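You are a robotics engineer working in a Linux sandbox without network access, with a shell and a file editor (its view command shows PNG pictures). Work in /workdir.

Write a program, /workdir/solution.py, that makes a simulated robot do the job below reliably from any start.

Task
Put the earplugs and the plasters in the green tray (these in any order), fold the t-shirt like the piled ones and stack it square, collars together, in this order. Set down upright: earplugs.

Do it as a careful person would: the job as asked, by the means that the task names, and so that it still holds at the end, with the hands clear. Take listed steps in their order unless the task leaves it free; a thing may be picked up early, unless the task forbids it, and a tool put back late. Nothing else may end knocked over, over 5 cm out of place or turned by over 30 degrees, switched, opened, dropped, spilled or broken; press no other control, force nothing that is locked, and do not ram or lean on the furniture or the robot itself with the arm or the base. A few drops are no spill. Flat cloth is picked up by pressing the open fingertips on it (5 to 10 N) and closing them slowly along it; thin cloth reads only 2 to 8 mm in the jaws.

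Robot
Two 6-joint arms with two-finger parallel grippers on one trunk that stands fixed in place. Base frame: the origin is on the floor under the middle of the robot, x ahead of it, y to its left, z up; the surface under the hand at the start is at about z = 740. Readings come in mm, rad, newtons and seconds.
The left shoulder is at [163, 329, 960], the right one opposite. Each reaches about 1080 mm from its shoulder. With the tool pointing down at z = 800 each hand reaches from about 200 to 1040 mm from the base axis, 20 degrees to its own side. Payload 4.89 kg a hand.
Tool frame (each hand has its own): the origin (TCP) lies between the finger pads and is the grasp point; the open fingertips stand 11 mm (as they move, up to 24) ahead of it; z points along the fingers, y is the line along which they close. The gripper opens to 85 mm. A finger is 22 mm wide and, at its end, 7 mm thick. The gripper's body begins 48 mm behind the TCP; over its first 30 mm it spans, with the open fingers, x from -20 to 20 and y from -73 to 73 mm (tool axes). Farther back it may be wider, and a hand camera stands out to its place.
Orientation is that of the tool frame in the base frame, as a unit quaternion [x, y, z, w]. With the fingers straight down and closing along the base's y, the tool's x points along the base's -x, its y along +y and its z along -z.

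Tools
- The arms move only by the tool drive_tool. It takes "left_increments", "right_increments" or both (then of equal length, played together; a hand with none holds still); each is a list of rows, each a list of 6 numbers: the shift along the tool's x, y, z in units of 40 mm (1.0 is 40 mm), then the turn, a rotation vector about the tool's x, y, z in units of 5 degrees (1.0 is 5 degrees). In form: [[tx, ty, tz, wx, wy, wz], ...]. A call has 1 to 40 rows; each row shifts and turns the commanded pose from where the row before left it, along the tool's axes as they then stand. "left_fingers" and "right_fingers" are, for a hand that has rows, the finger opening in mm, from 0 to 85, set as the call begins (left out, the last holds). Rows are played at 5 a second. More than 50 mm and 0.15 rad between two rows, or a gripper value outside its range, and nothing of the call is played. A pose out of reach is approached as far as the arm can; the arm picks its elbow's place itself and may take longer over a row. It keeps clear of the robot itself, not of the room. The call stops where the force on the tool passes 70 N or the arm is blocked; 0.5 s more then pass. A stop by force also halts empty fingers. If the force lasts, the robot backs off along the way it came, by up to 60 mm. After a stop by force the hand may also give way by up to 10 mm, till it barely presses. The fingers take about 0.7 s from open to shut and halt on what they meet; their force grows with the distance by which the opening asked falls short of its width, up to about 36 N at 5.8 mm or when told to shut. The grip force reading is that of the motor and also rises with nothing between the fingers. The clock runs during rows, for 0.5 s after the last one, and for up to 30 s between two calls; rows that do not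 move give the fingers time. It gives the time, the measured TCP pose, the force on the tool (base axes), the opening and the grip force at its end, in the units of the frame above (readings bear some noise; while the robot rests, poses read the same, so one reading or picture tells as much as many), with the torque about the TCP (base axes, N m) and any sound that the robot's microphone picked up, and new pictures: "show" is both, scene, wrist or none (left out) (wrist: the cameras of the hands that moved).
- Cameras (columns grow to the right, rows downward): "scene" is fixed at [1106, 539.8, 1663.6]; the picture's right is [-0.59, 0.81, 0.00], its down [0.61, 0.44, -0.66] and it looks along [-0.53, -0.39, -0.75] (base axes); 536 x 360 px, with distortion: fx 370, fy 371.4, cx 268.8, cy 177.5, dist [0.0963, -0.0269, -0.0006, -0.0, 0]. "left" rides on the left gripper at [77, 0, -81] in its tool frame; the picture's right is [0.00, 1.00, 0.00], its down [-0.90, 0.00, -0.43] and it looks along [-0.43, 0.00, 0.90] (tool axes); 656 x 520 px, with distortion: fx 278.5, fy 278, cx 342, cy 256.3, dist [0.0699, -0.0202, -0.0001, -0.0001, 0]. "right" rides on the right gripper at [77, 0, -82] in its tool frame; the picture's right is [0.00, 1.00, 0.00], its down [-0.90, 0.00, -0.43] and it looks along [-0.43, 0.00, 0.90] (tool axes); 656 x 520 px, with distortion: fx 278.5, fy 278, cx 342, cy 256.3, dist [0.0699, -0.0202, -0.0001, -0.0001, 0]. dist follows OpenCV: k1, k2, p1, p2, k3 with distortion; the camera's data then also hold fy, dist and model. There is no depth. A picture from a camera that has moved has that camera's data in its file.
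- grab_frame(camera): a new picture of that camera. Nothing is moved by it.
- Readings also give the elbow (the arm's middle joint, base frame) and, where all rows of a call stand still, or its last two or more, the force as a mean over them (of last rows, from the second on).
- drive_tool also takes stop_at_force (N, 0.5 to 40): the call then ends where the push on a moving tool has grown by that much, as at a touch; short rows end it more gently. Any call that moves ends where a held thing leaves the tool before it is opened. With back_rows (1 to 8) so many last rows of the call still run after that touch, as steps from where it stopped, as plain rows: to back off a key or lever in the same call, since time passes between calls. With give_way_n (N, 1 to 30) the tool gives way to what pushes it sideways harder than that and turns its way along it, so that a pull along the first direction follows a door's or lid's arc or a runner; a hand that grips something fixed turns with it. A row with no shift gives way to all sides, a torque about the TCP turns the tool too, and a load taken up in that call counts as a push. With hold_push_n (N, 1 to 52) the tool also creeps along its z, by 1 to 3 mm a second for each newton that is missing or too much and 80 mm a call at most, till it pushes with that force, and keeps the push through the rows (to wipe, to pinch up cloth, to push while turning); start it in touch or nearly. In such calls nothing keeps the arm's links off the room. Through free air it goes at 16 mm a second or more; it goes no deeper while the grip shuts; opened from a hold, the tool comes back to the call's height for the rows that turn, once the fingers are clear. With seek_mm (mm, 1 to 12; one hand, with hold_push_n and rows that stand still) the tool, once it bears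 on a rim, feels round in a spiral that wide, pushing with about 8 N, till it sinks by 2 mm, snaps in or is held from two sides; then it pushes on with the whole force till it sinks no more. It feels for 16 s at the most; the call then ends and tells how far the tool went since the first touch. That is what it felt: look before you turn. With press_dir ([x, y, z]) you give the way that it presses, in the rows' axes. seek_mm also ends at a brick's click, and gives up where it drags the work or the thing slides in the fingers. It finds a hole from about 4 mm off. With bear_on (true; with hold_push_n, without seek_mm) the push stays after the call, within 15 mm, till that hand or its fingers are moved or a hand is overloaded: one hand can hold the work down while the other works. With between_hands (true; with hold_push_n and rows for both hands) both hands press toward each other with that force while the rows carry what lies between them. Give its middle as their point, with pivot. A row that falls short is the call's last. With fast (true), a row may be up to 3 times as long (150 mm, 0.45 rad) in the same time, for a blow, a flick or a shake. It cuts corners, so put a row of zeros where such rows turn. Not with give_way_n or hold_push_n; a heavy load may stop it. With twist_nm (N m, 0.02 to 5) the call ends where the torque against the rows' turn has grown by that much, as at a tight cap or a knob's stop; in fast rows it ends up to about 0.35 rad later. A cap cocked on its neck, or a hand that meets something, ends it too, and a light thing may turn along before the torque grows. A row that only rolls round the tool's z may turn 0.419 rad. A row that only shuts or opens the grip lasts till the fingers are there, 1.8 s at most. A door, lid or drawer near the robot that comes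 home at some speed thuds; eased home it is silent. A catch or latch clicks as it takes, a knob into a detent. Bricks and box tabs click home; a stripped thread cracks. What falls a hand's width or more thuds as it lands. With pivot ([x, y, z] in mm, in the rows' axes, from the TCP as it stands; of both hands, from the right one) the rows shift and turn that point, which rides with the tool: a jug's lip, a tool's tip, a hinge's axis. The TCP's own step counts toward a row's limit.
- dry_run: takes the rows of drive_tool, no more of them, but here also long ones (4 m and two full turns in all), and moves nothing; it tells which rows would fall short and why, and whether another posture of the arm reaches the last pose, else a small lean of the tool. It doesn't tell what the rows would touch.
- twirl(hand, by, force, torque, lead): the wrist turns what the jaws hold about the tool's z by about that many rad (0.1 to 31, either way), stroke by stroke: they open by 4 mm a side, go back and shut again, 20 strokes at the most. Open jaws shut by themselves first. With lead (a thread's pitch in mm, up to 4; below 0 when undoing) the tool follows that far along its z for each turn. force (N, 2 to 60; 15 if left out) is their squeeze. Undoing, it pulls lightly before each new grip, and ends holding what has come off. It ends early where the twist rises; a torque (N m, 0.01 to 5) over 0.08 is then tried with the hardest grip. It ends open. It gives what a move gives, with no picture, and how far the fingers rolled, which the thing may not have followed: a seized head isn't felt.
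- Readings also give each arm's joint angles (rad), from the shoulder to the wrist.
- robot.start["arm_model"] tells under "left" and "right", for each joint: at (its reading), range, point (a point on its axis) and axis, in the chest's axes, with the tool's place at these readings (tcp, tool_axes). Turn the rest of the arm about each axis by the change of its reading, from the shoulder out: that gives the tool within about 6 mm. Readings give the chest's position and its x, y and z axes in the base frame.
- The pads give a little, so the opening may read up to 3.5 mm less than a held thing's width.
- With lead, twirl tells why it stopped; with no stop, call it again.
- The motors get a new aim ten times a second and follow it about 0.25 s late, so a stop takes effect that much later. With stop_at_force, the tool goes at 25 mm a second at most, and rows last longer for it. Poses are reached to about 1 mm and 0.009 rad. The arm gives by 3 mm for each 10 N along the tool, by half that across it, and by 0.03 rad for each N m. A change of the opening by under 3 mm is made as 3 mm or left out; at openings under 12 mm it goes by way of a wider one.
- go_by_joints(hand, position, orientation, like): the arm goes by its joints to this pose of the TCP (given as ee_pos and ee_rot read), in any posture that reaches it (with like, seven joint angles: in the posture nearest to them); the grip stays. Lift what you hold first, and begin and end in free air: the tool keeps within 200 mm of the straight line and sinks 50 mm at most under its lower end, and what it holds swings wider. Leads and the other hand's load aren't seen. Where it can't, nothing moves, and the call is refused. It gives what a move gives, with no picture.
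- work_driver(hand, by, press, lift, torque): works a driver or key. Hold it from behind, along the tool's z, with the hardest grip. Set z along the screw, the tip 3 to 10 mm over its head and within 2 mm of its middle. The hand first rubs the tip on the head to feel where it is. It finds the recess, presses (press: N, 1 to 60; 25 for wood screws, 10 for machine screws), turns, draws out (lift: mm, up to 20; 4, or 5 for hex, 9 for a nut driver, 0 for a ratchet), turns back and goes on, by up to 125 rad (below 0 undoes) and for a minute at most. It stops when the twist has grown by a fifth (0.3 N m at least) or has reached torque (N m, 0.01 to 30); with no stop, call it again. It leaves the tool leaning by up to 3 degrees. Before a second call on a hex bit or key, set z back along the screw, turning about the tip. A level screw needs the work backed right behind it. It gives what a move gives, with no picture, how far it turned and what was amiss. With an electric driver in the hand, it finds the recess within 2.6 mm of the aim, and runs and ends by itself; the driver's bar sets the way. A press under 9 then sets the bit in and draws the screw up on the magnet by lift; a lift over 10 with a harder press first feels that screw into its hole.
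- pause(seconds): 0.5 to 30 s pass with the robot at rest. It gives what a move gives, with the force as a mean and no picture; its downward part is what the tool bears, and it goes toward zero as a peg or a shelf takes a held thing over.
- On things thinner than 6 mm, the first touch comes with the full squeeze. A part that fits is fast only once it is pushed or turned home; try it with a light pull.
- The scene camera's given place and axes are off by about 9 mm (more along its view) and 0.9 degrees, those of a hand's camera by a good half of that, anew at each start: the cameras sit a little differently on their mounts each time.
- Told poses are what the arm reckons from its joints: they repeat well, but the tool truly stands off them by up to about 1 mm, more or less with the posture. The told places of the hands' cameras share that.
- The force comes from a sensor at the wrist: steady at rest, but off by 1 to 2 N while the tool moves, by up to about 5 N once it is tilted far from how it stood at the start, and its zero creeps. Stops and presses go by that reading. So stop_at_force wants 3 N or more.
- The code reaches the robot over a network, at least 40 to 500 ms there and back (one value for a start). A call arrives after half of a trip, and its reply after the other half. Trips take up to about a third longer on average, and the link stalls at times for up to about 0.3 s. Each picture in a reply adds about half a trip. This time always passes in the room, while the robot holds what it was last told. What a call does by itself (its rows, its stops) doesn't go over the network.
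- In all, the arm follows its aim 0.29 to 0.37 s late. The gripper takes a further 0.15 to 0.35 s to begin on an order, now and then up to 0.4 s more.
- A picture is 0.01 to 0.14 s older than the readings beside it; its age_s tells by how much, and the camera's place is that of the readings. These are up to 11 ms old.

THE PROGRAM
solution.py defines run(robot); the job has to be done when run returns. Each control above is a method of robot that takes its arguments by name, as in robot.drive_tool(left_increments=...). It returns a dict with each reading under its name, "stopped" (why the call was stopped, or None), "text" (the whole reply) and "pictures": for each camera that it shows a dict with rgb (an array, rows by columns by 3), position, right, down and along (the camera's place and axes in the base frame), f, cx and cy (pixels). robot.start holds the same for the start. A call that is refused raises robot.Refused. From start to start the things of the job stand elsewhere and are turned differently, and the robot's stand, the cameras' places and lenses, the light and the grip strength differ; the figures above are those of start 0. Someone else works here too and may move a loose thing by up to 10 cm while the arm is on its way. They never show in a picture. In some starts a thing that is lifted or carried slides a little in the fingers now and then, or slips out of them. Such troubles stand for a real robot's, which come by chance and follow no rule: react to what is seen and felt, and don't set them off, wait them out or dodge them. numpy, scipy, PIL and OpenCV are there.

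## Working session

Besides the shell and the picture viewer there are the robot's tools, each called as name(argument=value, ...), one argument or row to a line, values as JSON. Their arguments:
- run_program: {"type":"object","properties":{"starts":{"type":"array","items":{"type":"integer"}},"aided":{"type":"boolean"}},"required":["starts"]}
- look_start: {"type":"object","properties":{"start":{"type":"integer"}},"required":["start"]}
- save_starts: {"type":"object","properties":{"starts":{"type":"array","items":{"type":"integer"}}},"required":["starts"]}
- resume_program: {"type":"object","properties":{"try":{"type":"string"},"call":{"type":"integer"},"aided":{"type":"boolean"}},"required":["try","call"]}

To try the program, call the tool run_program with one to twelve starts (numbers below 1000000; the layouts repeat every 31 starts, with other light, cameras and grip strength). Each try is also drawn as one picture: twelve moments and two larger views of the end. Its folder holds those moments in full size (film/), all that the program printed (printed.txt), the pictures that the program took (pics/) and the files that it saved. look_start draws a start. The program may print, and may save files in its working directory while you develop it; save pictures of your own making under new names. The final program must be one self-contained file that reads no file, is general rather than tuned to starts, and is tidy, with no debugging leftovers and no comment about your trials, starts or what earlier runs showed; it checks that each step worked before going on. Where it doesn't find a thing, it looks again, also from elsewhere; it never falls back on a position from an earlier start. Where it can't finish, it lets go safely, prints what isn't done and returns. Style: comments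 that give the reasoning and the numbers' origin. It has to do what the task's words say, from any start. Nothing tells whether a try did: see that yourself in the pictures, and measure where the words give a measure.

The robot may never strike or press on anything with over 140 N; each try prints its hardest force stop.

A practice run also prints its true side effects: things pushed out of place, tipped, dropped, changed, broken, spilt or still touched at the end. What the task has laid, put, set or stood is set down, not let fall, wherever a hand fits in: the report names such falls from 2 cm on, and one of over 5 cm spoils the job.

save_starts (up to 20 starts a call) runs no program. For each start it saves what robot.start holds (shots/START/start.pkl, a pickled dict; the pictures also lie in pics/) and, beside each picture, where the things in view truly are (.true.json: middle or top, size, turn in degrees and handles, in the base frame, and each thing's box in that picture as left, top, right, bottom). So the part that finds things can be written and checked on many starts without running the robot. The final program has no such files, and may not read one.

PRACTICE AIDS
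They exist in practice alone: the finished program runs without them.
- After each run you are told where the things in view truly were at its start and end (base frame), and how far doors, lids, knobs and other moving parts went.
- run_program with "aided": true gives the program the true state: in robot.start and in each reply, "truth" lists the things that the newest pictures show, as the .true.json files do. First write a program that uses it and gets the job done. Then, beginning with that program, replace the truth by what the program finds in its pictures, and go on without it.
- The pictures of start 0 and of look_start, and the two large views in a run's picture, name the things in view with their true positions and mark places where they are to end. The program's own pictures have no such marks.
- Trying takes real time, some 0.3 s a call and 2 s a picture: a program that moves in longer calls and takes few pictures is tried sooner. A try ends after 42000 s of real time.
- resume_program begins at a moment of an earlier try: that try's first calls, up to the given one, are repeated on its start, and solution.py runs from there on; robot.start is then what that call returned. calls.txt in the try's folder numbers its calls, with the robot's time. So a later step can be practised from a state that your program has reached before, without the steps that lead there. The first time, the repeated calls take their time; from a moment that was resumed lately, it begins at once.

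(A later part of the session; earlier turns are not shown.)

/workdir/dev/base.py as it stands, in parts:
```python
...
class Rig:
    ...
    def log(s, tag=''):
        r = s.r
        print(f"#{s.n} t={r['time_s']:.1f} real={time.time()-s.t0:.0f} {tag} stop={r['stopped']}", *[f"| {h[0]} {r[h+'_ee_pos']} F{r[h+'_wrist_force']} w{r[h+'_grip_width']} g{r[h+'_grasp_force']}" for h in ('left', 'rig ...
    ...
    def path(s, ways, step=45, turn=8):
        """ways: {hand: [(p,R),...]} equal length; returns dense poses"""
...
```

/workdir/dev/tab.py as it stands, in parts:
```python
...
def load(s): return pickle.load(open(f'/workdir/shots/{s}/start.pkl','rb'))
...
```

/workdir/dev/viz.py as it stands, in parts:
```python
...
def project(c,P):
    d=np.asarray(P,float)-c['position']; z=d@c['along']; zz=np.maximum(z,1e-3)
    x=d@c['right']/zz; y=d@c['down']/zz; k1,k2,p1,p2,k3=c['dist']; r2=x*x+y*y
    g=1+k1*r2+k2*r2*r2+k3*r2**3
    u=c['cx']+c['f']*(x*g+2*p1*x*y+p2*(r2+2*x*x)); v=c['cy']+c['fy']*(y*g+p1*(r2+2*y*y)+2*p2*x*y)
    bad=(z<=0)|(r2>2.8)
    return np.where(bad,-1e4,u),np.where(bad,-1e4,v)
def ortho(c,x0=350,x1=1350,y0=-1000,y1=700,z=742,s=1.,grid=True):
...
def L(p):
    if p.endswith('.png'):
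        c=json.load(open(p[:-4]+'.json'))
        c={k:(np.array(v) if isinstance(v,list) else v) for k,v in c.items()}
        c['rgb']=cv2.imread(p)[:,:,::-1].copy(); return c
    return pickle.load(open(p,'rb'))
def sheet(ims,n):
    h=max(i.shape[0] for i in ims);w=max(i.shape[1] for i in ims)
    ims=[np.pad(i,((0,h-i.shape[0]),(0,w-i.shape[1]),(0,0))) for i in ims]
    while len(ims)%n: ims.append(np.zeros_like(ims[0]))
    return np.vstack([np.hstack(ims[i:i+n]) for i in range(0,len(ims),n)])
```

View /workdir/v/a.png

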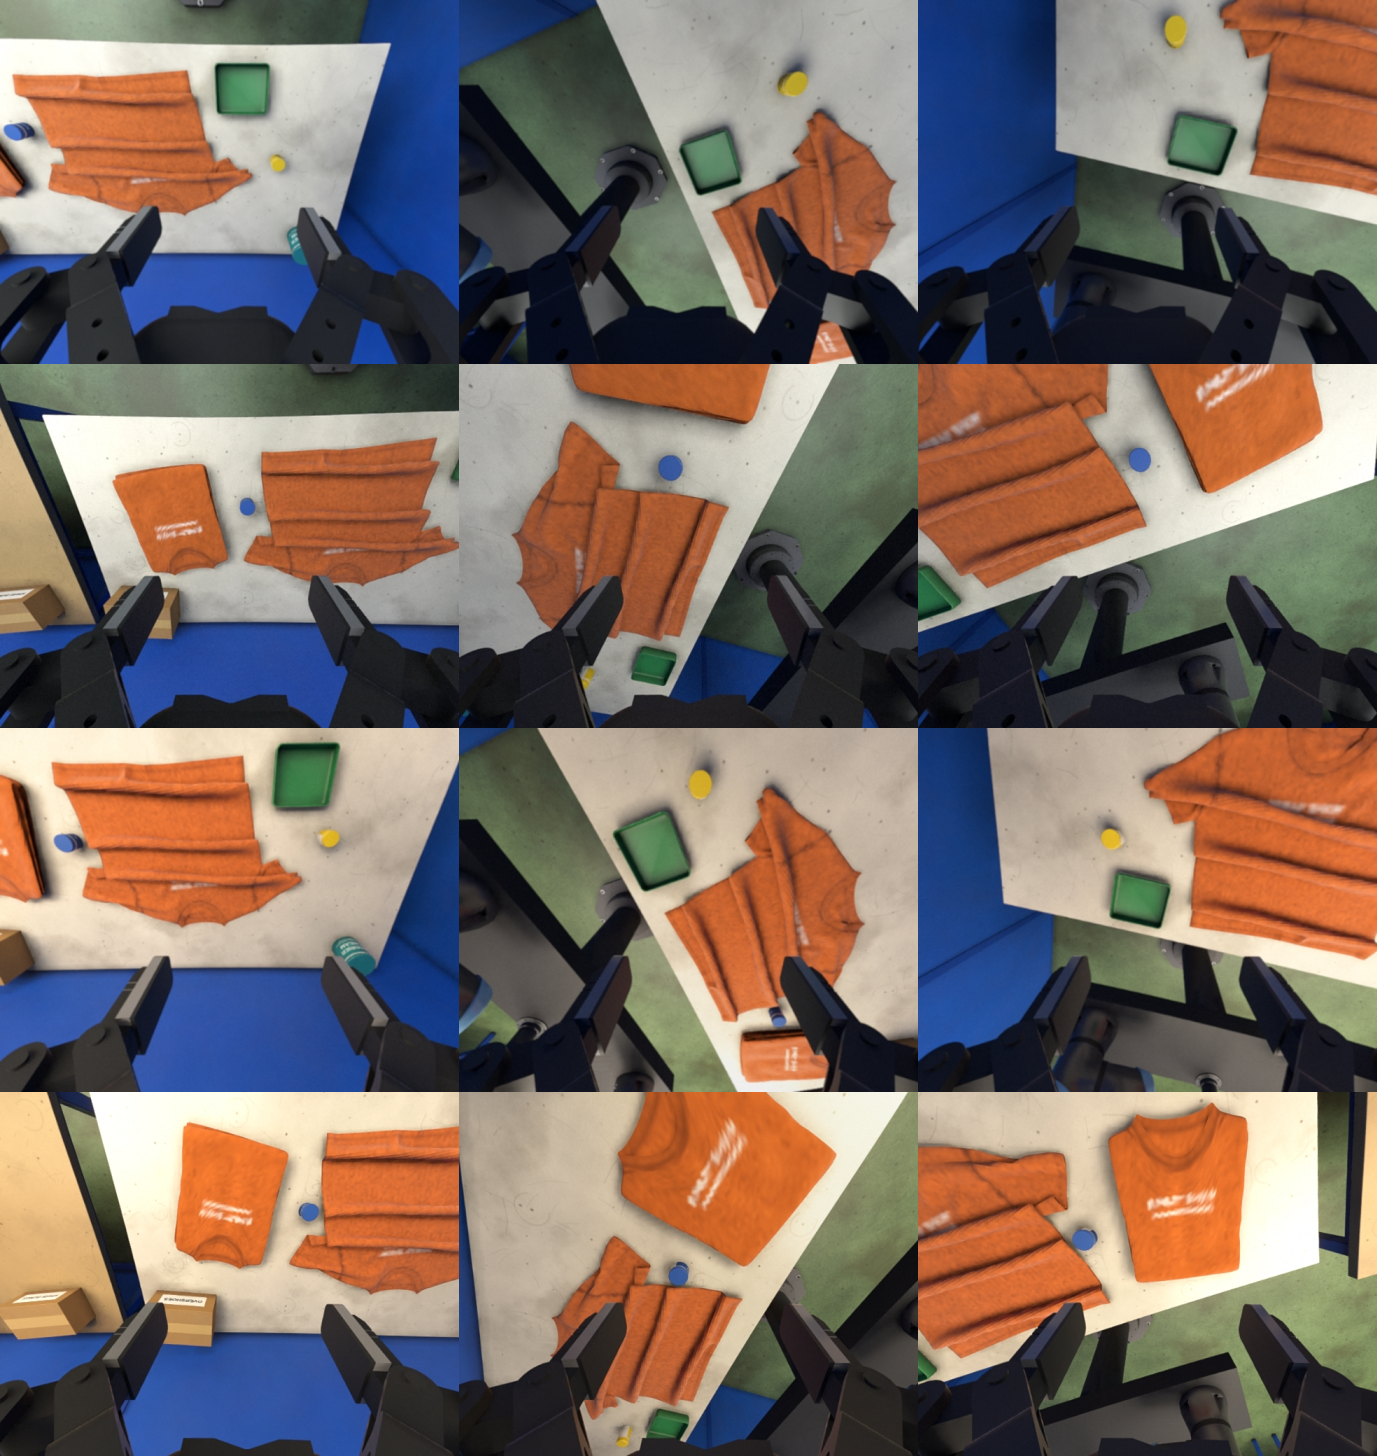

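```bash
cd /workdir; cat > dev/cal0.py <<'EOF'
import sys; sys.path.insert(0,'dev')
from viz import *
s=int(sys.argv[1])
ims=[]
for h,i in (('left',0),('left',1),('right',0),('right',1)):
    c=L(f'runs/008_start{s}/s{i}_{h}.pkl')
    g=cv2.cvtColor(c['rgb'],cv2.COLOR_RGB2GRAY).astype(np.float32)
    d=(cv2.GaussianBlur(g,(0,0),.9)-cv2.GaussianBlur(g,(0,0),3))/ (cv2.GaussianBlur(g,(0,0),3)+10)
    c['rgb']=np.repeat(np.clip(128+d*1500,0,255).astype(np.uint8)[:,:,None],3,2)
    ims.append(ortho(c,400,1250,-1000,700,741,2.2,False))
cv2.imwrite('v/a.png',sheet(ims,2))
EOF
python3 dev/cal0.py 52
```

```text
(no output)
```

View /workdir/v/a.png

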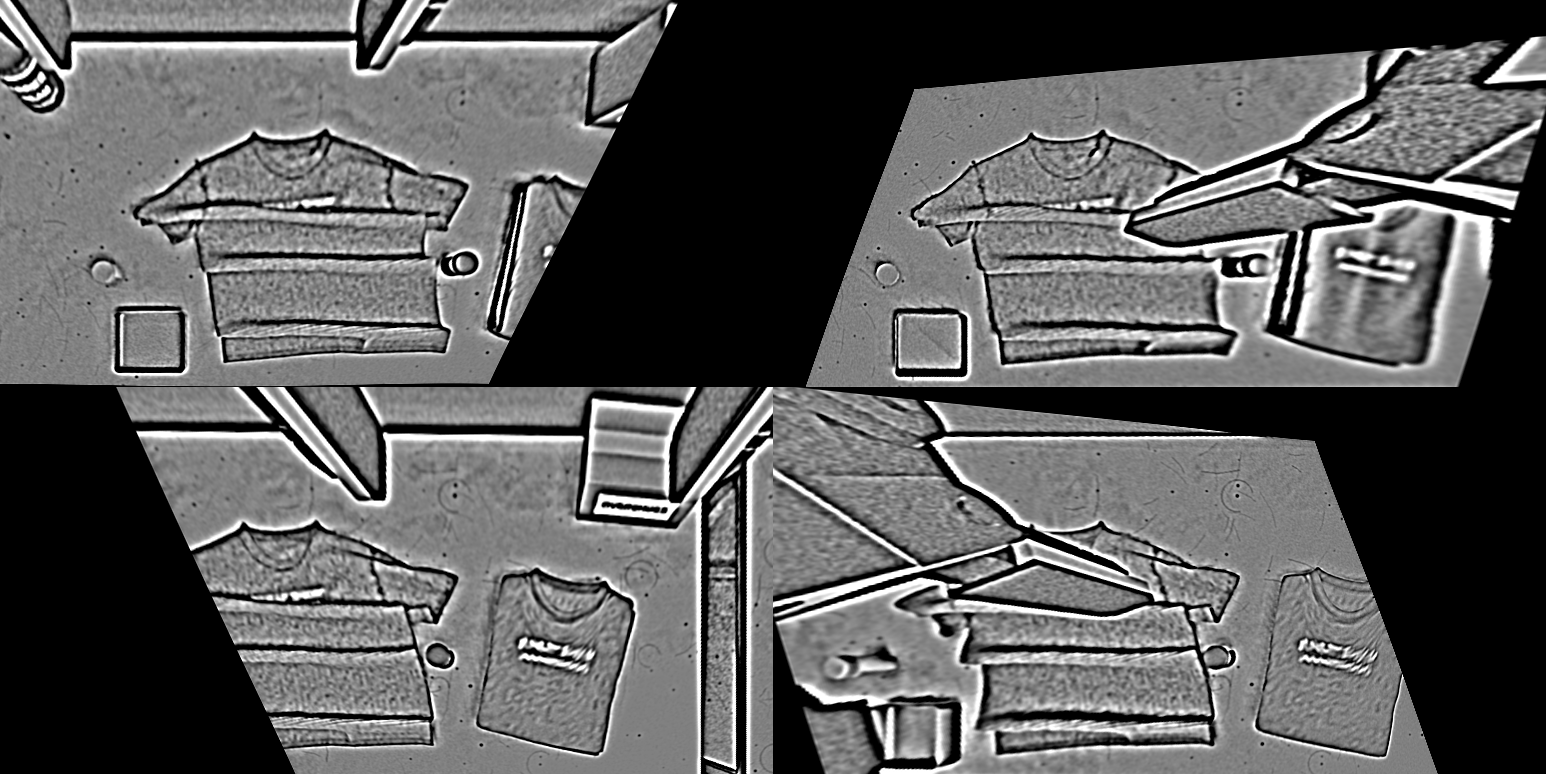

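```bash
cd /workdir; cat > dev/vis.py <<'EOF'
import cv2
import numpy as np
from scipy.optimize import least_squares
from scipy.spatial.transform import Rotation as Rot

TABLE = 740.0

# ------------------------------------------------------------------ pictures

CELL = 2.0                                 # mm a map cell: about one pixel from survey height
MAP_X = np.arange(340.0, 1260.0, CELL)     # the maps span what the two hands can reach of the table
MAP_Y = np.arange(-1040.0, 820.0, CELL)
# The open fingers and the palm in a hand camera's picture (pixels), with a margin for its mount.
OWN_HAND = np.array([[0, 375], [105, 345], [175, 272], [252, 272], [252, 385], [420, 385], [420, 272],
                     [515, 272], [585, 345], [656, 365], [656, 520], [0, 520]], np.int32)


def cells_to_xy(points):
    """Map cells (column, row), as OpenCV gives them, to base x, y."""
    points = np.asarray(points, float).reshape(-1, 2)
    return np.stack([MAP_X[0] + CELL * points[:, 1], MAP_Y[0] + CELL * points[:, 0]], 1)


class View:
    """A hand camera's picture. `mount` (shift in mm, turn in rad, camera axes) corrects its told pose."""

    def __init__(self, picture, hand, mount):
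        self.rgb, self.hand, self.mount = picture["rgb"], hand, mount
        self.told_place = np.array(picture["position"], float)
        self.told_axes = np.array([picture["right"], picture["down"], picture["along"]], float).T
        self.lens = np.array([[picture["f"], 0, picture["cx"]], [0, picture["fy"], picture["cy"]], [0, 0, 1]])
        self.dist = np.array(picture["dist"], float)
        self.free = np.ones(self.rgb.shape[:2], np.uint8)
        cv2.fillPoly(self.free, [OWN_HAND], 0)
        self.colours = self._sort_colours()

    def pose(self, mount=None):
        mount = self.mount if mount is None else mount
        return (self.told_place + self.told_axes @ mount[:3],
                self.told_axes @ Rot.from_rotvec(mount[3:]).as_matrix())

    def project(self, points):
        """Base points to pixels; what lies far outside the lens's field goes off the picture."""
        place, axes = self.pose()
        local = (np.asarray(points, float) - place) @ axes
        x, y = (local[..., i] / np.maximum(local[..., 2], 1.0) for i in (0, 1))
        k1, k2, p1, p2, k3 = self.dist
        r2 = x * x + y * y
        gain = 1 + r2 * (k1 + r2 * (k2 + r2 * k3))
        u = self.lens[0, 2] + self.lens[0, 0] * (x * gain + 2 * p1 * x * y + p2 * (r2 + 2 * x * x))
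        v = self.lens[1, 2] + self.lens[1, 1] * (y * gain + 2 * p2 * x * y + p1 * (r2 + 2 * y * y))
        return np.where((r2 < 2.6)[..., None], np.stack([u, v], -1), -1000.0)

    def rays(self, pixels):
        """Pixels to directions in the camera's axes."""
        flat = cv2.undistortPoints(np.asarray(pixels, float).reshape(-1, 1, 2), self.lens, self.dist)
        return np.c_[flat.reshape(-1, 2), np.ones(len(flat))]

    def on_level(self, rays, z, mount=None):
        """Where rays meet the level z, as x, y."""
        place, axes = self.pose(mount)
        way = rays @ axes.T
        return place[:2] + way[:, :2] * ((z - place[2]) / np.minimum(way[:, 2], -1e-3))[:, None]

    def from_above(self, image, z):
        """An image of this view, redrawn as a map of the level z."""
        grid = np.stack([*np.meshgrid(MAP_X, MAP_Y, indexing="ij"), np.full((len(MAP_X), len(MAP_Y)), z)], -1)
        return cv2.remap(image, self.project(grid).astype(np.float32), None, cv2.INTER_LINEAR)

    def _sort_colours(self):
        """Masks by colour, after the table top has set the white balance."""
        image = cv2.GaussianBlur(self.rgb, (0, 0), 0.7).astype(np.float32) + 1
        paleness = np.where(self.free > 0, image.min(2), 0)
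        white = np.median(image[paleness >= np.percentile(paleness[self.free > 0], 85)], axis=0)
        hue, strength, value = cv2.split(cv2.cvtColor(image / white, cv2.COLOR_RGB2HSV))
        self.hsv = hue, strength, value
        masks = {"orange": ((hue < 30) | (hue > 350)) & (strength > 0.40) & (value > 0.12),
                 "yellow": (hue > 40) & (hue < 66) & (strength > 0.40) & (value > 0.35),
                 "green": (hue > 90) & (hue < 170) & (strength > 0.20) & (value > 0.04),
                 "blue": (hue > 200) & (hue < 245) & (strength > 0.30) & (value > 0.08),
                 "pale": (strength < 0.22) & (value > 0.5)}
        return {name: mask.astype(np.uint8) * self.free for name, mask in masks.items()}


def table_matches(a, b):
    """Marks on the bare table that two views both show, as pairs of rays."""
    half, reach = 10, 18           # cells: a 42 mm patch, sought 36 mm round, more than two mounts can be off
    maps, bare = [], []
    for view in (a, b):
        grey = cv2.cvtColor(view.rgb, cv2.COLOR_RGB2GRAY).astype(np.float32)
        broad = cv2.GaussianBlur(grey, (0, 0), 3)
        inside = cv2.erode(cv2.morphologyEx(view.colours["pale"], cv2.MORPH_CLOSE, np.ones((5, 5))), np.ones((9, 9)))
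        maps.append(view.from_above((cv2.GaussianBlur(grey, (0, 0), 0.9) - broad) / (broad + 10) * inside, TABLE))
        bare.append(view.from_above(inside, TABLE))
    both = cv2.erode(bare[0] & bare[1], np.ones((9, 9)))
    edge = half + reach + 1
    both[:edge], both[-edge:], both[:, :edge], both[:, -edge:] = 0, 0, 0, 0
    marks = cv2.goodFeaturesToTrack(maps[0], 120, 0.002, 10, mask=both, blockSize=5)
    pairs = []
    for col, row in [] if marks is None else marks.reshape(-1, 2).astype(int):
        patch = maps[0][row - half:row + half + 1, col - half:col + half + 1]
        field = maps[1][row - half - reach:row + half + reach + 1, col - half - reach:col + half + reach + 1]
        score = cv2.matchTemplate(field, patch, cv2.TM_CCOEFF_NORMED)
        _, best, _, (j, i) = cv2.minMaxLoc(score)
        if best > 0.55 and 0 < i < 2 * reach and 0 < j < 2 * reach:
            fine = [(lo - hi) / (2 * (lo + hi - 2 * best) - 1e-9)      # the top of a parabola through the peak
                    for lo, hi in ((score[i, j - 1], score[i, j + 1]), (score[i - 1, j], score[i + 1, j]))]
            pairs.append([(col, row), (col + j - reach + fine[0], row + i - reach + fine[1])])
    if not pairs:
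        return np.zeros((0, 3)), np.zeros((0, 3))
    return tuple(view.rays(view.project(np.c_[cells_to_xy(cells), np.full(len(cells), TABLE)]))
                 for view, cells in zip((a, b), np.swapaxes(pairs, 0, 1)))


def calibrate(views, mounts):
    """Correct both cameras' mounts, in place, till all views agree on the marks of the table."""
    links = [(a, b, *table_matches(a, b)) for i, a in enumerate(views) for b in views[:i]]
    likely = np.tile([4, 4, 4, 0.007, 0.007, 0.007], 2)      # the stated size of a mount's error

    def gaps(guess):
        mount = dict(zip(mounts, (guess * likely).reshape(2, 6)))
        return np.concatenate([a.on_level(ra, TABLE, mount[a.hand]) - b.on_level(rb, TABLE, mount[b.hand])
                               for a, b, ra, rb in links])

    guess = np.zeros(12)
    for scale in (12.0, 4.0, 1.5):                           # ever stricter with false matches
        guess = least_squares(lambda g: np.r_[gaps(g).ravel(), g], guess, loss="cauchy", f_scale=scale).x
    for mount, fitted in zip(mounts.values(), (guess * likely).reshape(2, 6)):
        mount[:] = fitted
    return np.linalg.norm(gaps(guess), axis=1)
EOF
cat > dev/cal1.py <<'EOF'
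import sys,time; sys.path.insert(0,'dev')
from viz import L,sheet
from vis import *
import pickle
for s in (40, 42, 44, 56, 43, 35, 48, 34, 31, 52):
    t=time.time()
    M={'left':np.zeros(6),'right':np.zeros(6)}
    V=[View(L(f'runs/008_start{s}/s{i}_{h}.pkl'),h,M[h]) for h in M for i in range(3)]
    r=calibrate(V,M)
    print(s,len(r),(r<3).sum(),'med',np.median(r[r<3]).round(2),*[np.r_[m[:3],np.degrees(m[3:])].round(1) for m in M.values()],round(time.time()-t,1))
    pickle.dump(M,open(f'runs/008_start{s}/M.pkl','wb'))
EOF
python3 dev/cal1.py
```

```text
40 414 277 med 0.7 [-4.3 -1.4 -9.4 -0.1  0.4 -0.5] [ 1.5 -3.6  2.8  0.1 -0.4 -0.9] 1.8
42 414 241 med 0.72 [ 1.8 -1.4  4.2  0.  -0.  -0.2] [ -2.5  -2.7 -10.4   0.4   0.   -0.2] 1.7
44 468 314 med 0.88 [-0.7 -1.4 -5.  -0.4 -0.4 -0.2] [-4.  -1.5 -9.6 -0.2  0.5 -0.2] 1.5
56 684 476 med 0.61 [ 2.9  3.6  1.2 -0.7 -0.9 -0.5] [  2.7  -0.2 -15.5  -0.1   0.1   0.5] 1.5
43 462 293 med 0.62 [-6.9 -6.2  0.9 -0.6 -0.3  0.3] [-0.1 -3.5  4.1 -0.1  0.1 -0.1] 1.5
35 371 229 med 0.78 [ 3.7  3.   8.2 -0.3 -0.3  0.3] [  0.1  -3.1 -10.6  -0.2   0.6   0.2] 1.7
48 541 395 med 0.68 [ 3.6  1.4 -5.6 -0.6 -0.2 -0.7] [-3.9 -0.   4.1  0.   0.4 -0.3] 1.7
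34 702 499 med 0.7 [-2.7 -1.4  3.8 -0.2  0.3 -0.2] [ 3.6  1.9 -1.8 -0.2  0.1 -0.1] 1.7
31 626 455 med 0.69 [ 7.1  5.5 -4.9 -0.  -0.1 -0.7] [ 3.6  3.7  2.8  0.  -0.4  0.1] 1.4
52 617 545 med 0.71 [-3.7 -4.3  5.6  0.2  0.1  0.1] [-0.7  5.6  9.1  0.1 -0.7 -0.2] 1.3
```

```bash
cd /workdir; cat >> dev/vis.py <<'EOF'


# ------------------------------------------------------------------ finding things

def unit(degrees):
    return np.array([np.cos(np.radians(degrees)), np.sin(np.radians(degrees))])


def bearing(vector):
    return float(np.degrees(np.arctan2(vector[1], vector[0])))


def wrap(degrees):
    return (degrees + 180) % 360 - 180


def outlines(mask):
    """The outer outlines in a map, largest first, as (area in mm2, points in base x, y)."""
    found, _ = cv2.findContours(mask, cv2.RETR_EXTERNAL, cv2.CHAIN_APPROX_NONE)
    return sorted(((cv2.contourArea(c) * CELL ** 2, cells_to_xy(c)) for c in found), key=lambda item: -item[0])


def filled(mask, convex=False):
    """A mask without holes: prints and labels belong to what bears them."""
    found, _ = cv2.findContours(mask, cv2.RETR_EXTERNAL, cv2.CHAIN_APPROX_SIMPLE)
    out = np.zeros_like(mask)
    for contour in found:
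        cv2.fillPoly(out, [cv2.convexHull(contour) if convex else contour], 1)
    return out


def footprint(views, colour, levels):
    """Map of where a thing of this colour stands. Seen aslant, its top seems to lie farther out than its
    foot; only the true footprint is covered at every level and in every view."""
    seen, clear = 0, 0
    for view in views:
        body = filled(cv2.morphologyEx(view.colours[colour], cv2.MORPH_CLOSE, np.ones((5, 5))))
        table = view.colours["pale"] & (1 - body)
        for z in levels:
            seen = seen | (view.from_above(body * 255, z) > 127)
            clear = clear | (view.from_above(table * 255, z) > 127)
    return cv2.morphologyEx((seen & ~clear).astype(np.uint8) & 1, cv2.MORPH_OPEN, np.ones((3, 3)))
EOF
cat > dev/t1.py <<'EOF'
import sys,time,pickle; sys.path.insert(0,'dev')
from viz import L,sheet
from vis import *
ims=[]
for s in map(int,sys.argv[1:]):
    M=pickle.load(open(f'runs/008_start{s}/M.pkl','rb'))
    V=[View(L(f'runs/008_start{s}/s{i}_{h}.pkl'),h,M[h]) for h in M for i in range(3)]
    im=np.maximum(V[0].from_above(V[0].rgb,742)*(MAP_Y>-250)[None,:,None],V[3].from_above(V[3].rgb,742)*(MAP_Y<=-250)[None,:,None])[:,:,::-1].copy()
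    for col,lv,k in (('orange',[744],(0,255,0)),('green',[742,768],(0,0,255)),('yellow',[745,790],(255,0,0)),('blue',[745,782],(0,255,255))):
        m=footprint(V,col,lv)
        cs,_=cv2.findContours(m,cv2.RETR_EXTERNAL,cv2.CHAIN_APPROX_NONE); cv2.drawContours(im,cs,-1,k,1)
    ims.append(im[::-1,::-1])
cv2.imwrite('v/a.png',sheet(ims,2))
EOF
python3 dev/t1.py 40 42 44 35 31 52
```

```text
(no output)
```

View /workdir/v/a.png

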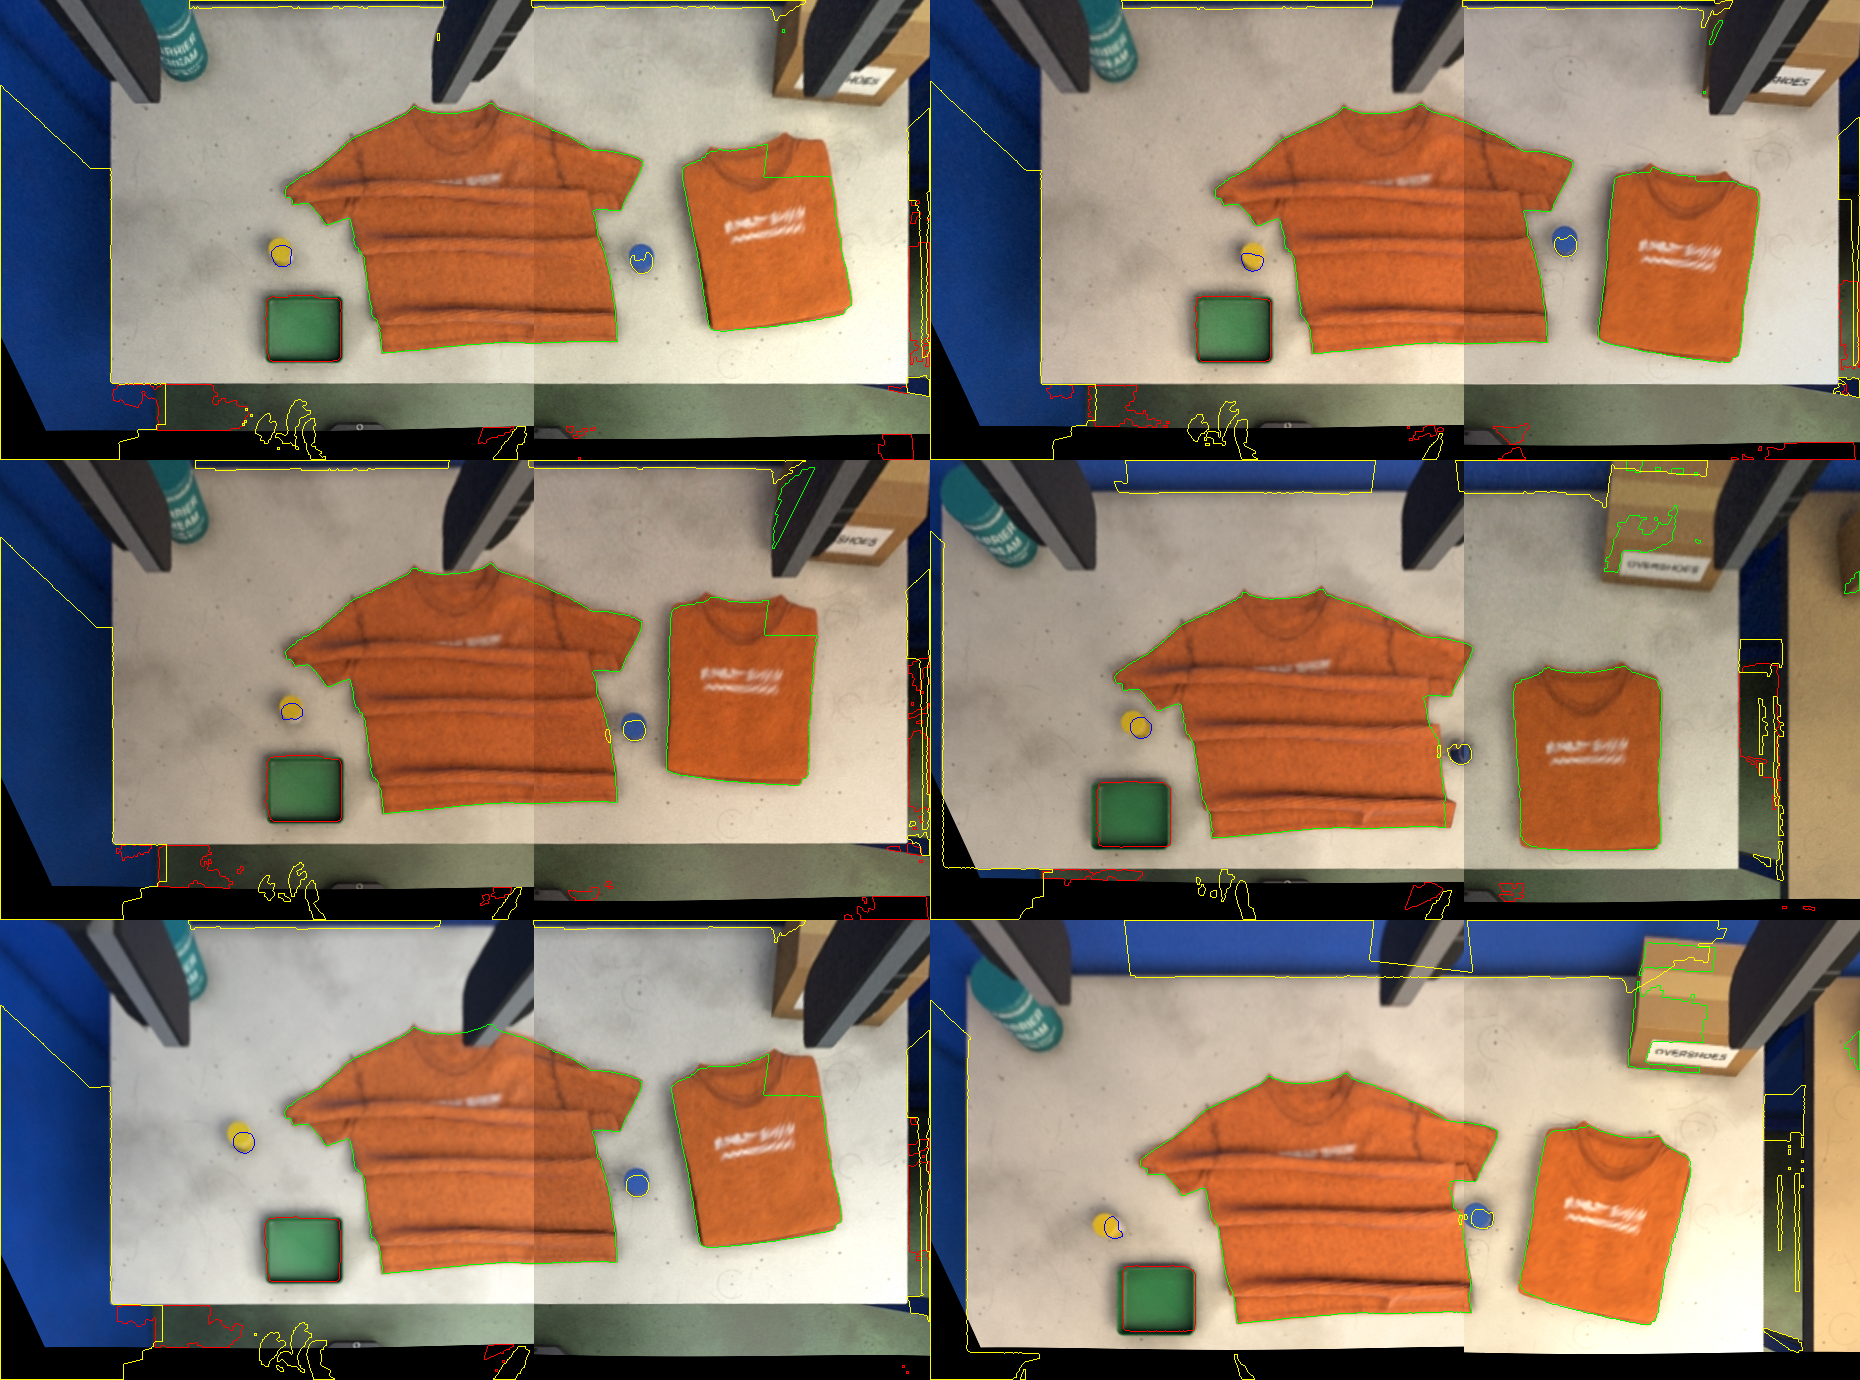

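```bash
cd /workdir; cat >> dev/vis.py <<'EOF'


def blobs(view, colour):
    """Hulls (pixels) of the patches of a colour that are wholly in sight and lie on the table or its things."""
    mask = cv2.morphologyEx(view.colours[colour], cv2.MORPH_CLOSE, np.ones((5, 5)))
    ground = sum(view.colours[name] for name in ("pale", "orange", "green") if name != colour) > 0
    sight = cv2.erode(view.free, np.ones((5, 5)), borderValue=0)
    for contour in cv2.findContours(mask, cv2.RETR_EXTERNAL, cv2.CHAIN_APPROX_NONE)[0]:
        if cv2.contourArea(contour) > 60 and sight[contour[:, 0, 1], contour[:, 0, 0]].all():
            hull = cv2.convexHull(contour)
            body = cv2.fillPoly(np.zeros_like(mask), [hull], 1)
            ring = (cv2.dilate(body, np.ones((25, 25))) & ~cv2.dilate(body, np.ones((9, 9))) & view.free) > 0
            if ground[ring].mean() > 0.6:
                yield hull.reshape(-1, 2)


def find_tub(view, colour, diameter, height):
    """Middle of an upright tub, from its lid: the side of the outline away from the camera is the lid's rim."""
    place = view.pose()[0]
    best = None
    for hull in blobs(view, colour):
        rim = view.on_level(view.rays(hull), TABLE + height)
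        out = rim.mean(0) - place[:2]
        wall = np.linalg.norm(out) * height / (place[2] - TABLE)        # how much of the side shows
        out = unit(bearing(out))
        along, across = rim @ out, rim @ [-out[1], out[0]]
        misfit = abs(np.ptp(across) - diameter) + max(0, diameter - np.ptp(along), np.ptp(along) - diameter - wall)
        if misfit < 0.3 * diameter and (best is None or misfit < best[0]):
            side = (across.min() + across.max()) / 2
            best = misfit, out * (along.max() - np.ptp(across) / 2) + side * np.array([-out[1], out[0]])
    return None if best is None else best[1]


def box_of(points, near):
    """Smallest rectangle round points: middle, bearing of the side nearest `near`, length that way, width."""
    turn = cv2.minAreaRect(points.astype(np.float32))[2]
    turn = near + (turn - near + 45) % 90 - 45
    axes = np.array([unit(turn), unit(turn + 90)])
    low, high = (points @ axes.T).min(0), (points @ axes.T).max(0)
    return (low + high) / 2 @ axes, turn, *(high - low)


def find_tray(view):
    """Middle of the tray and the bearing of its long side."""
    for hull in blobs(view, "green"):
        rays = view.rays(hull)
        top, foot = (view.on_level(rays, TABLE + z).astype(np.float32) for z in (30, 4))
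        area, common = cv2.intersectConvexConvex(cv2.convexHull(top), cv2.convexHull(foot))
        if area > 0:
            middle, turn, length, width = box_of(common.reshape(-1, 2), 90)
            if length < width:
                turn, length, width = turn - 90, width, length
            if abs(length - 150) < 25 and abs(width - 130) < 25 and area > 0.85 * length * width:
                return middle, turn
    return None


def print_of(view, z, near, radius):
    """Middle and line of the white print that lies on the cloth within `radius` of `near`."""
    cloth = filled(cv2.morphologyEx(view.colours["orange"], cv2.MORPH_CLOSE, np.ones((5, 5))))
    inside = cv2.erode(view.from_above(cloth, z), np.ones((9, 9))) > 0
    if not inside.any():
        return None
    strength = view.from_above(view.hsv[1], z)
    ink = np.clip(1 - strength / np.median(strength[inside]) - 0.2, 0, 0.4) * inside
    count, labels = cv2.connectedComponents(cv2.dilate((ink > 0.05).astype(np.uint8), np.ones((7, 7))))
    best = None
    for label in range(1, count):
        rows, cols = np.nonzero((labels == label) & (ink > 0))
        points, weight = cells_to_xy(np.c_[cols, rows]), ink[rows, cols]
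        middle = np.average(points, axis=0, weights=weight)
        if len(points) > 250 and np.linalg.norm(middle - near) < radius and (best is None or weight.sum() > best[0]):
            spread, axes = np.linalg.eigh(np.cov(points.T, aweights=weight))
            best = weight.sum(), middle, bearing(axes[:, 1]), np.sqrt(spread)
    return None if best is None else best[1:]
EOF
cat > dev/t2.py <<'EOF'
import sys,time,pickle; sys.path.insert(0,'dev')
from viz import L,sheet
from vis import *
np.set_printoptions(precision=1,suppress=True,linewidth=200)
PT={42:(736,-668,-7,740,-681,-9),44:(801,-655,-3),43:(785,-618,-5,789,-633,-8),35:(665,-495,2,671,-502,-1),48:(678,-469,6,683,-470,4),34:(772,-549,17,777,-555,14),31:(798,-683,10,803,-682,8),52:(660,-526,-11,662,-533,-14)}
for s in (40, 42, 44, 56, 43, 35, 48, 34, 31, 52):
    M=pickle.load(open(f'runs/008_start{s}/M.pkl','rb'))
    P=[L(f'runs/008_start{s}/s{i}_{h}.pkl') for h in M for i in range(3)]
    V=[View(p,h,M[h]) for p,h in zip(P,'left left left right right right'.split())]
    T={t['name']:np.array(t.get('centre',t.get('top'))[:2]) for p in P for t in p['truth']}
    f=lambda r,n: '-' if r is None else str(np.round(r-T[n]).astype(int))
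    print(s,'ear',*[f(find_tub(v,'yellow',44,52),'earplugs') for v in V],'pl',*[f(find_tub(v,'blue',48,44),'plasters') for v in V],'tray',*[f((find_tray(v) or [None])[0],'green tray') for v in V])
    m=footprint(V[3:4],'orange',[750,775])
    o=[p for a,p in outlines(m) if 70000<a<125000]
    if o:
        c,t,l,w=box_of(o[0],0); pr=print_of(V[3],779,c,150); e=np.array([unit(t),unit(t+90)])
        print('    pile',c,round(t,1),round(l),round(w),'print',e@(pr[0]-c),round((pr[1]-t)%180-90,1),pr[2], 'truth',(e@(np.array(PT[s][:2])-c),round(PT[s][2]-t,1)) if s in PT else '')
EOF
python3 dev/t2.py; python3 -c "
import json,glob
for f in glob.glob('/workdir/shots/0/pics/*.true.json'):
    T=json.load(open(f)); T=T if isinstance(T,list) else T.get('things',T)
    print([t for t in T if 'folded' in t['name']])"
```

```text
40 ear [0 0] [0 1] [0 1] - - - pl [1 1] - - [0 0] [1 0] [1 1] tray [1 1] [2 0] [2 1] - - -
    pile [ 784.4 -709.1] 9.5 359 296 print [10.5  7.1] 0.1 [13.6 42.8] truth 
42 ear [-1  1] [0 0] [0 0] - - - pl [ 0 -2] - - [-2 -1] [-1 -1] [0 0] tray [1 1] [2 0] [1 1] - - -
    pile [ 725.2 -669.9] -6.1 360 283 print [12.7  2.1] -1.4 [13.6 42.8] truth (array([10.5,  3. ]), -0.9)
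44 ear [-2 -1] [-1  0] [-2  0] - - - pl [ 0 -1] - - [-1  0] [0 1] [0 0] tray [ 1 -1] [ 1 -2] [ 1 -1] - - -
    pile [ 793.8 -660.5] -2.7 365 289 print [9.1 7. ] -0.7 [13.6 42.6] truth (array([6.9, 5.9]), -0.3)
56 ear [0 0] [0 0] [1 0] - - - pl [0 0] - - [ 0 -1] [ 0 -2] [ 0 -1] tray [1 1] [1 0] - - - -
    pile [ 699.  -696.6] 4.2 362 283 print [9.2 1.4] -0.4 [13.5 42.6] truth 
43 ear [1 1] [1 1] [1 1] - - - pl [ 1 -1] - - [0 0] [0 0] [1 0] tray [1 1] [1 1] [1 2] - - -
    pile [ 781.9 -624.6] -4.8 373 292 print [5.7 6.7] -0.9 [13.6 42.6] truth (array([2.6, 6.8]), -0.2)
35 ear [ 0 -1] [ 0 -1] [ 0 -1] - - - pl [-1  2] - - [0 1] [ 0 -2] [0 0] tray [1 0] [1 0] [0 0] - - -
    pile [ 658.3 -498.8] 2.2 359 286 print [10.1  3.2] -1.3 [13.5 42.7] truth (array([6.8, 3.5]), -0.2)
48 ear [-2  2] - [-2  2] - - - pl [-1  1] - - [-2  0] - [-1  0] tray [-1  2] [-1  2] [-2  2] - - -
    pile [ 672.  -472.1] 6.3 360 287 print [9.1 2.7] -0.7 [13.5 42.8] truth (array([6.3, 2.4]), -0.3)
34 ear [0 0] [0 0] [0 0] - - - pl [1 1] - - [1 0] [1 0] [1 0] tray [2 2] [2 2] [3 1] - - -
    pile [ 765.4 -555.2] 17.5 362 283 print [12.1  3.2] -1.3 [13.6 42.8] truth (array([8.2, 3.9]), -0.5)
31 ear [-1  1] [-1  1] [-1  0] - - - pl [0 2] - - [0 1] [1 1] [1 1] tray [1 1] [1 1] [1 2] - - -
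    pile [ 795.  -690.6] 10.6 367 292 print [7.4 8.3] -1.0 [13.5 42.7] truth (array([4.3, 6.9]), -0.6)
52 ear [ 1 -1] [ 1 -1] [ 1 -1] - - - pl [-1  1] - - [-1  0] [0 1] [0 0] tray [2 0] [2 1] [1 1] - - -
    pile [ 654.7 -526.8] -11.8 362 290 print [8.3 1.9] -0.3 [13.4 42.6] truth (array([5.1, 1.8]), 0.8)
[{'name': 'folded orange t-shirt', 'centre': [798.0, -683.0, 769.0], 'size': [286.0, 372.0, 20.0], 'yaw': -80.0, 'tilt': 0, 'foot_top_z': [760.0, 779.0], 'box': [-12, 97, 105, 181]}, {'name': 'folded orange t-shirt', 'centre': [803.0, -682.0, 749.0], 'size': [286.0, 372.0, 20.0], 'yaw': -82.0, 'tilt': 0, 'foot_top_z': [736.0, 762.0], 'box': [-12, 120, 108, 182]}]
[{'name': 'folded orange t-shirt', 'centre': [798.0, -683.0, 769.0], 'size': [286.0, 372.0, 20.0], 'yaw': -80.0, 'tilt': 0, 'foot_top_z': [760.0, 779.0], 'box': [-3, 169, 249, 404]}, {'name': 'folded orange t-shirt', 'centre': [803.0, -682.0, 749.0], 'size': [286.0, 372.0, 20.0], 'yaw': -82.0, 'tilt': 0, 'foot_top_z': [736.0, 762.0], 'box': [-3, 166, 245, 362]}]
[{'name': 'folded orange t-shirt', 'centre': [798.0, -683.0, 769.0], 'size': [286.0, 372.0, 20.0], 'yaw': -80.0, 'tilt': 0, 'foot_top_z': [760.0, 779.0]}, {'name': 'folded orange t-shirt', 'centre': [803.0, -682.0, 749.0], 'size': [286.0, 372.0, 20.0], 'yaw': -82.0, 'tilt': 0, 'foot_top_z': [736.0, 762.0]}]
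```

```bash
cd /workdir; cat > dev/tr.py <<'EOF'
import numpy as np
from scipy.optimize import minimize
np.set_printoptions(precision=0,suppress=True,linewidth=200)
U=lambda a: np.array([np.cos(np.radians(a)),np.sin(np.radians(a))])
def R(a): c,s=U(a); return np.array([[c,-s],[s,c]])
A=np.array([-180,-125.]); ell=286; ax=np.degrees(np.arctan2(A[1],A[0]))
def back(segs):
    """integrate backwards from the goal; beta>0 turns CCW"""
    p=A.copy(); a=0; pts=[(p.copy(),a)]
    for b,l in segs[::-1]:
        for i in range(20):
            p=p-U(ax+a+b)*l/20; a-=np.degrees(np.sin(np.radians(b))/ell*l/20)
        pts.append((p.copy(),a))
    return p,a,pts[::-1]
def reach(p,a,P,ya):
    NL=p+R(a)@[0,250]; FL=NL+R(a)@[335,0]
    return [np.linalg.norm(P+R(ya)@q-[60,420]) for q in (NL,FL)]
W=[((794,-700),9.5),((803,-653),-3),((807,-629),-12),((764,-690),11),((738,-668),-7)]
for lim in ((1085,1070),(1060,1060),(1035,1050)):
  for b2 in (-25,-35,-45,-60):
    def f(x): return x[1]+x[2]+.02*x[0]**2
    def con(x):
        p,a,_=back([(x[0],x[1]),(b2,x[2])])
        return np.concatenate([np.array(lim)-reach(p,a,np.array(P),ya) for P,ya in W])
    r=minimize(f,[30,200,300],constraints={'type':'ineq','fun':con},bounds=[(-60,55),(0,900),(0,900)],method='SLSQP')
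    p,a,pts=back([(r.x[0],r.x[1]),(b2,r.x[2])])
    print(lim,b2,r.success,r.x,[(q.round(),round(a)) for q,a in pts],np.array(reach(p,a,np.array(W[0][0]),W[0][1])))
EOF
python3 dev/tr.py
```

```text
(1085, 1070) -25 True [-22. 279. 841.] [(array([371., 695.]), 92), (array([391., 418.]), 71), (array([-180., -125.]), 0)] [851. 681.]
(1085, 1070) -35 True [ -5. 138. 644.] [(array([277., 351.]), 76), (array([312., 218.]), 74), (array([-180., -125.]), 0)] [996. 815.]
(1085, 1070) -45 True [ -4. 173. 477.] [(array([208., 213.]), 70), (array([237.,  42.]), 68), (array([-180., -125.]), 0)] [1059.  878.]
(1085, 1070) -60 True [ -7. 248. 330.] [(array([147., 133.]), 64), (array([ 137., -114.]), 57), (array([-180., -125.]), 0)] [1085.  914.]
(1060, 1060) -25 True [-17. 256. 900.] [(array([351., 726.]), 91), (array([401., 476.]), 76), (array([-180., -125.]), 0)] [814. 656.]
(1060, 1060) -35 True [ -2. 165. 646.] [(array([262., 378.]), 75), (array([313., 221.]), 74), (array([-180., -125.]), 0)] [963. 792.]
(1060, 1060) -45 True [ -1. 199. 481.] [(array([197., 240.]), 69), (array([240.,  46.]), 68), (array([-180., -125.]), 0)] [1026.  855.]
(1060, 1060) -60 True [ -6. 272. 333.] [(array([143., 159.]), 64), (array([ 139., -113.]), 58), (array([-180., -125.]), 0)] [1060.  893.]
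(1035, 1050) -25 True [-14. 296. 900.] [(array([330., 762.]), 91), (array([401., 476.]), 76), (array([-180., -125.]), 0)] [775. 630.]
(1035, 1050) -35 True [  2. 190. 654.] [(array([247., 405.]), 74), (array([315., 228.]), 75), (array([-180., -125.]), 0)] [930. 769.]
(1035, 1050) -45 True [  2. 224. 489.] [(array([184., 268.]), 67), (array([244.,  52.]), 69), (array([-180., -125.]), 0)] [993. 832.]
(1035, 1050) -60 True [ -3. 285. 347.] [(array([133., 179.]), 63), (array([ 151., -105.]), 60), (array([-180., -125.]), 0)] [1035.  875.]
```

```bash
cd /workdir; cat > dev/tr2.py <<'EOF'
exec(open('dev/tr.py').read().split('for lim')[0])
lim=(1080,1065)
for al in (25,35,45,55):
  for b1 in (0,25,50):
    for b2 in (-45,-60,-80):
        def con(x):
            p,a,_=back([(b1,x[0]),(b2,x[1])])
            return np.concatenate([np.array(lim)-reach(p,a,np.array(P),ya) for P,ya in W])
        r=minimize(lambda x:x.sum(),[200,300],constraints=[{'type':'ineq','fun':con},{'type':'eq','fun':lambda x:back([(b1,x[0]),(b2,x[1])])[1]-al}],bounds=[(0,900),(0,900)],method='SLSQP')
        p,a,pts=back([(b1,r.x[0]),(b2,r.x[1])])
        if r.success and r.x.sum()<800: print(al,b1,b2,r.x,[(q.round().tolist(),round(a)) for q,a in pts[:2]],'NL0',p+R(a)@[0,250],np.array(reach(p,a,np.array(W[0][0]),W[0][1])))
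EOF
python3 dev/tr2.py
```

```text
45 25 -60 [358. 434.] [([36.0, 253.0], 45), ([217.0, -51.0], 75)] NL0 [-140.  429.] [891. 847.]
45 25 -80 [339. 374.] [([-4.0, 104.0], 45), ([163.0, -187.0], 74)] NL0 [-181.  281.] [1010.  925.]
55 0 -80 [331. 279.] [([75.0, 118.0], 55), ([73.0, -213.0], 55)] NL0 [-130.  261.] [1048.  915.]
55 25 -60 [234. 431.] [([81.0, 137.0], 55), ([215.0, -53.0], 75)] NL0 [-124.  280.] [1033.  905.]
55 25 -80 [295. 405.] [([11.0, 59.0], 55), ([190.0, -172.0], 80)] NL0 [-194.  202.] [1080.  922.]
55 50 -60 [215. 507.] [([65.0, 88.0], 55), ([260.0, 6.0], 88)] NL0 [-140.  232.] [1071.  931.]
```

```bash
cd /workdir; cat > dev/tr3.py <<'EOF'
exec(open('dev/tr.py').read().split('for lim')[0])
lim=np.array((1075,1065))
for a1 in (0,50,100):
  Ag=np.array([a1,-125.]); ell=np.linalg.norm(Ag)+14400/np.linalg.norm(Ag); ax=np.degrees(np.arctan2(Ag[1],Ag[0]))
  for al in (25,35,45):
    for th in range(-170,-60,2):
        b1=np.radians(ax-th); b0=b1+np.radians(al)
        if b1<=0.02 or b0>2.5: continue
        s=ell*np.log(np.tan(b0/2)/np.tan(b1/2))
        G=Ag-U(th)*s-R(al)@Ag; p=G+R(al)@A
        if all((lim-reach(p,al,np.array(P),ya)).min()>0 for P,ya in W):
            print('a1',a1,'al',al,'th',th,'s',round(s),'beta',round(np.degrees(b0)),round(np.degrees(b1)),'G0',G,'NR',p,'FR',G+R(al)@[186,-139],'NL',G+R(al)@[-180,139],'grasp',G+R(al)@Ag); break
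EOF
python3 dev/tr3.py
```

```text
a1 0 al 25 th -94 s 481 beta 29 4 G0 [-19. 468.] NR [-130.  279.] FR [208. 421.] NL [-241.  518.] grasp [ 34. 355.]
a1 0 al 35 th -100 s 373 beta 45 10 G0 [ -7. 345.] NR [-83. 140.] FR [225. 338.] NL [-234.  356.] grasp [ 65. 243.]
a1 0 al 45 th -108 s 325 beta 63 18 G0 [ 12. 272.] NR [-27.  57.] FR [242. 306.] NL [-214.  243.] grasp [100. 184.]
a1 50 al 25 th -82 s 258 beta 39 14 G0 [-84. 223.] NR [-194.   33.] FR [143. 175.] NL [-306.  273.] grasp [ 14. 131.]
a1 50 al 35 th -90 s 249 beta 57 22 G0 [-63. 198.] NR [-138.   -8.] FR [169. 191.] NL [-290.  209.] grasp [ 50. 124.]
a1 50 al 45 th -90 s 297 beta 67 22 G0 [-74. 225.] NR [-113.   10.] FR [156. 259.] NL [-299.  196.] grasp [ 50. 172.]
a1 100 al 25 th -70 s 223 beta 44 19 G0 [-120.  155.] NR [-230.  -34.] FR [108. 108.] NL [-342.  205.] grasp [24. 84.]
a1 100 al 35 th -72 s 266 beta 56 21 G0 [-136.  173.] NR [-212.  -33.] FR [ 96. 166.] NL [-363.  184.] grasp [ 18. 128.]
a1 100 al 45 th -70 s 332 beta 64 19 G0 [-173.  205.] NR [-212.  -11.] FR [ 57. 238.] NL [-398.  176.] grasp [-14. 187.]
```

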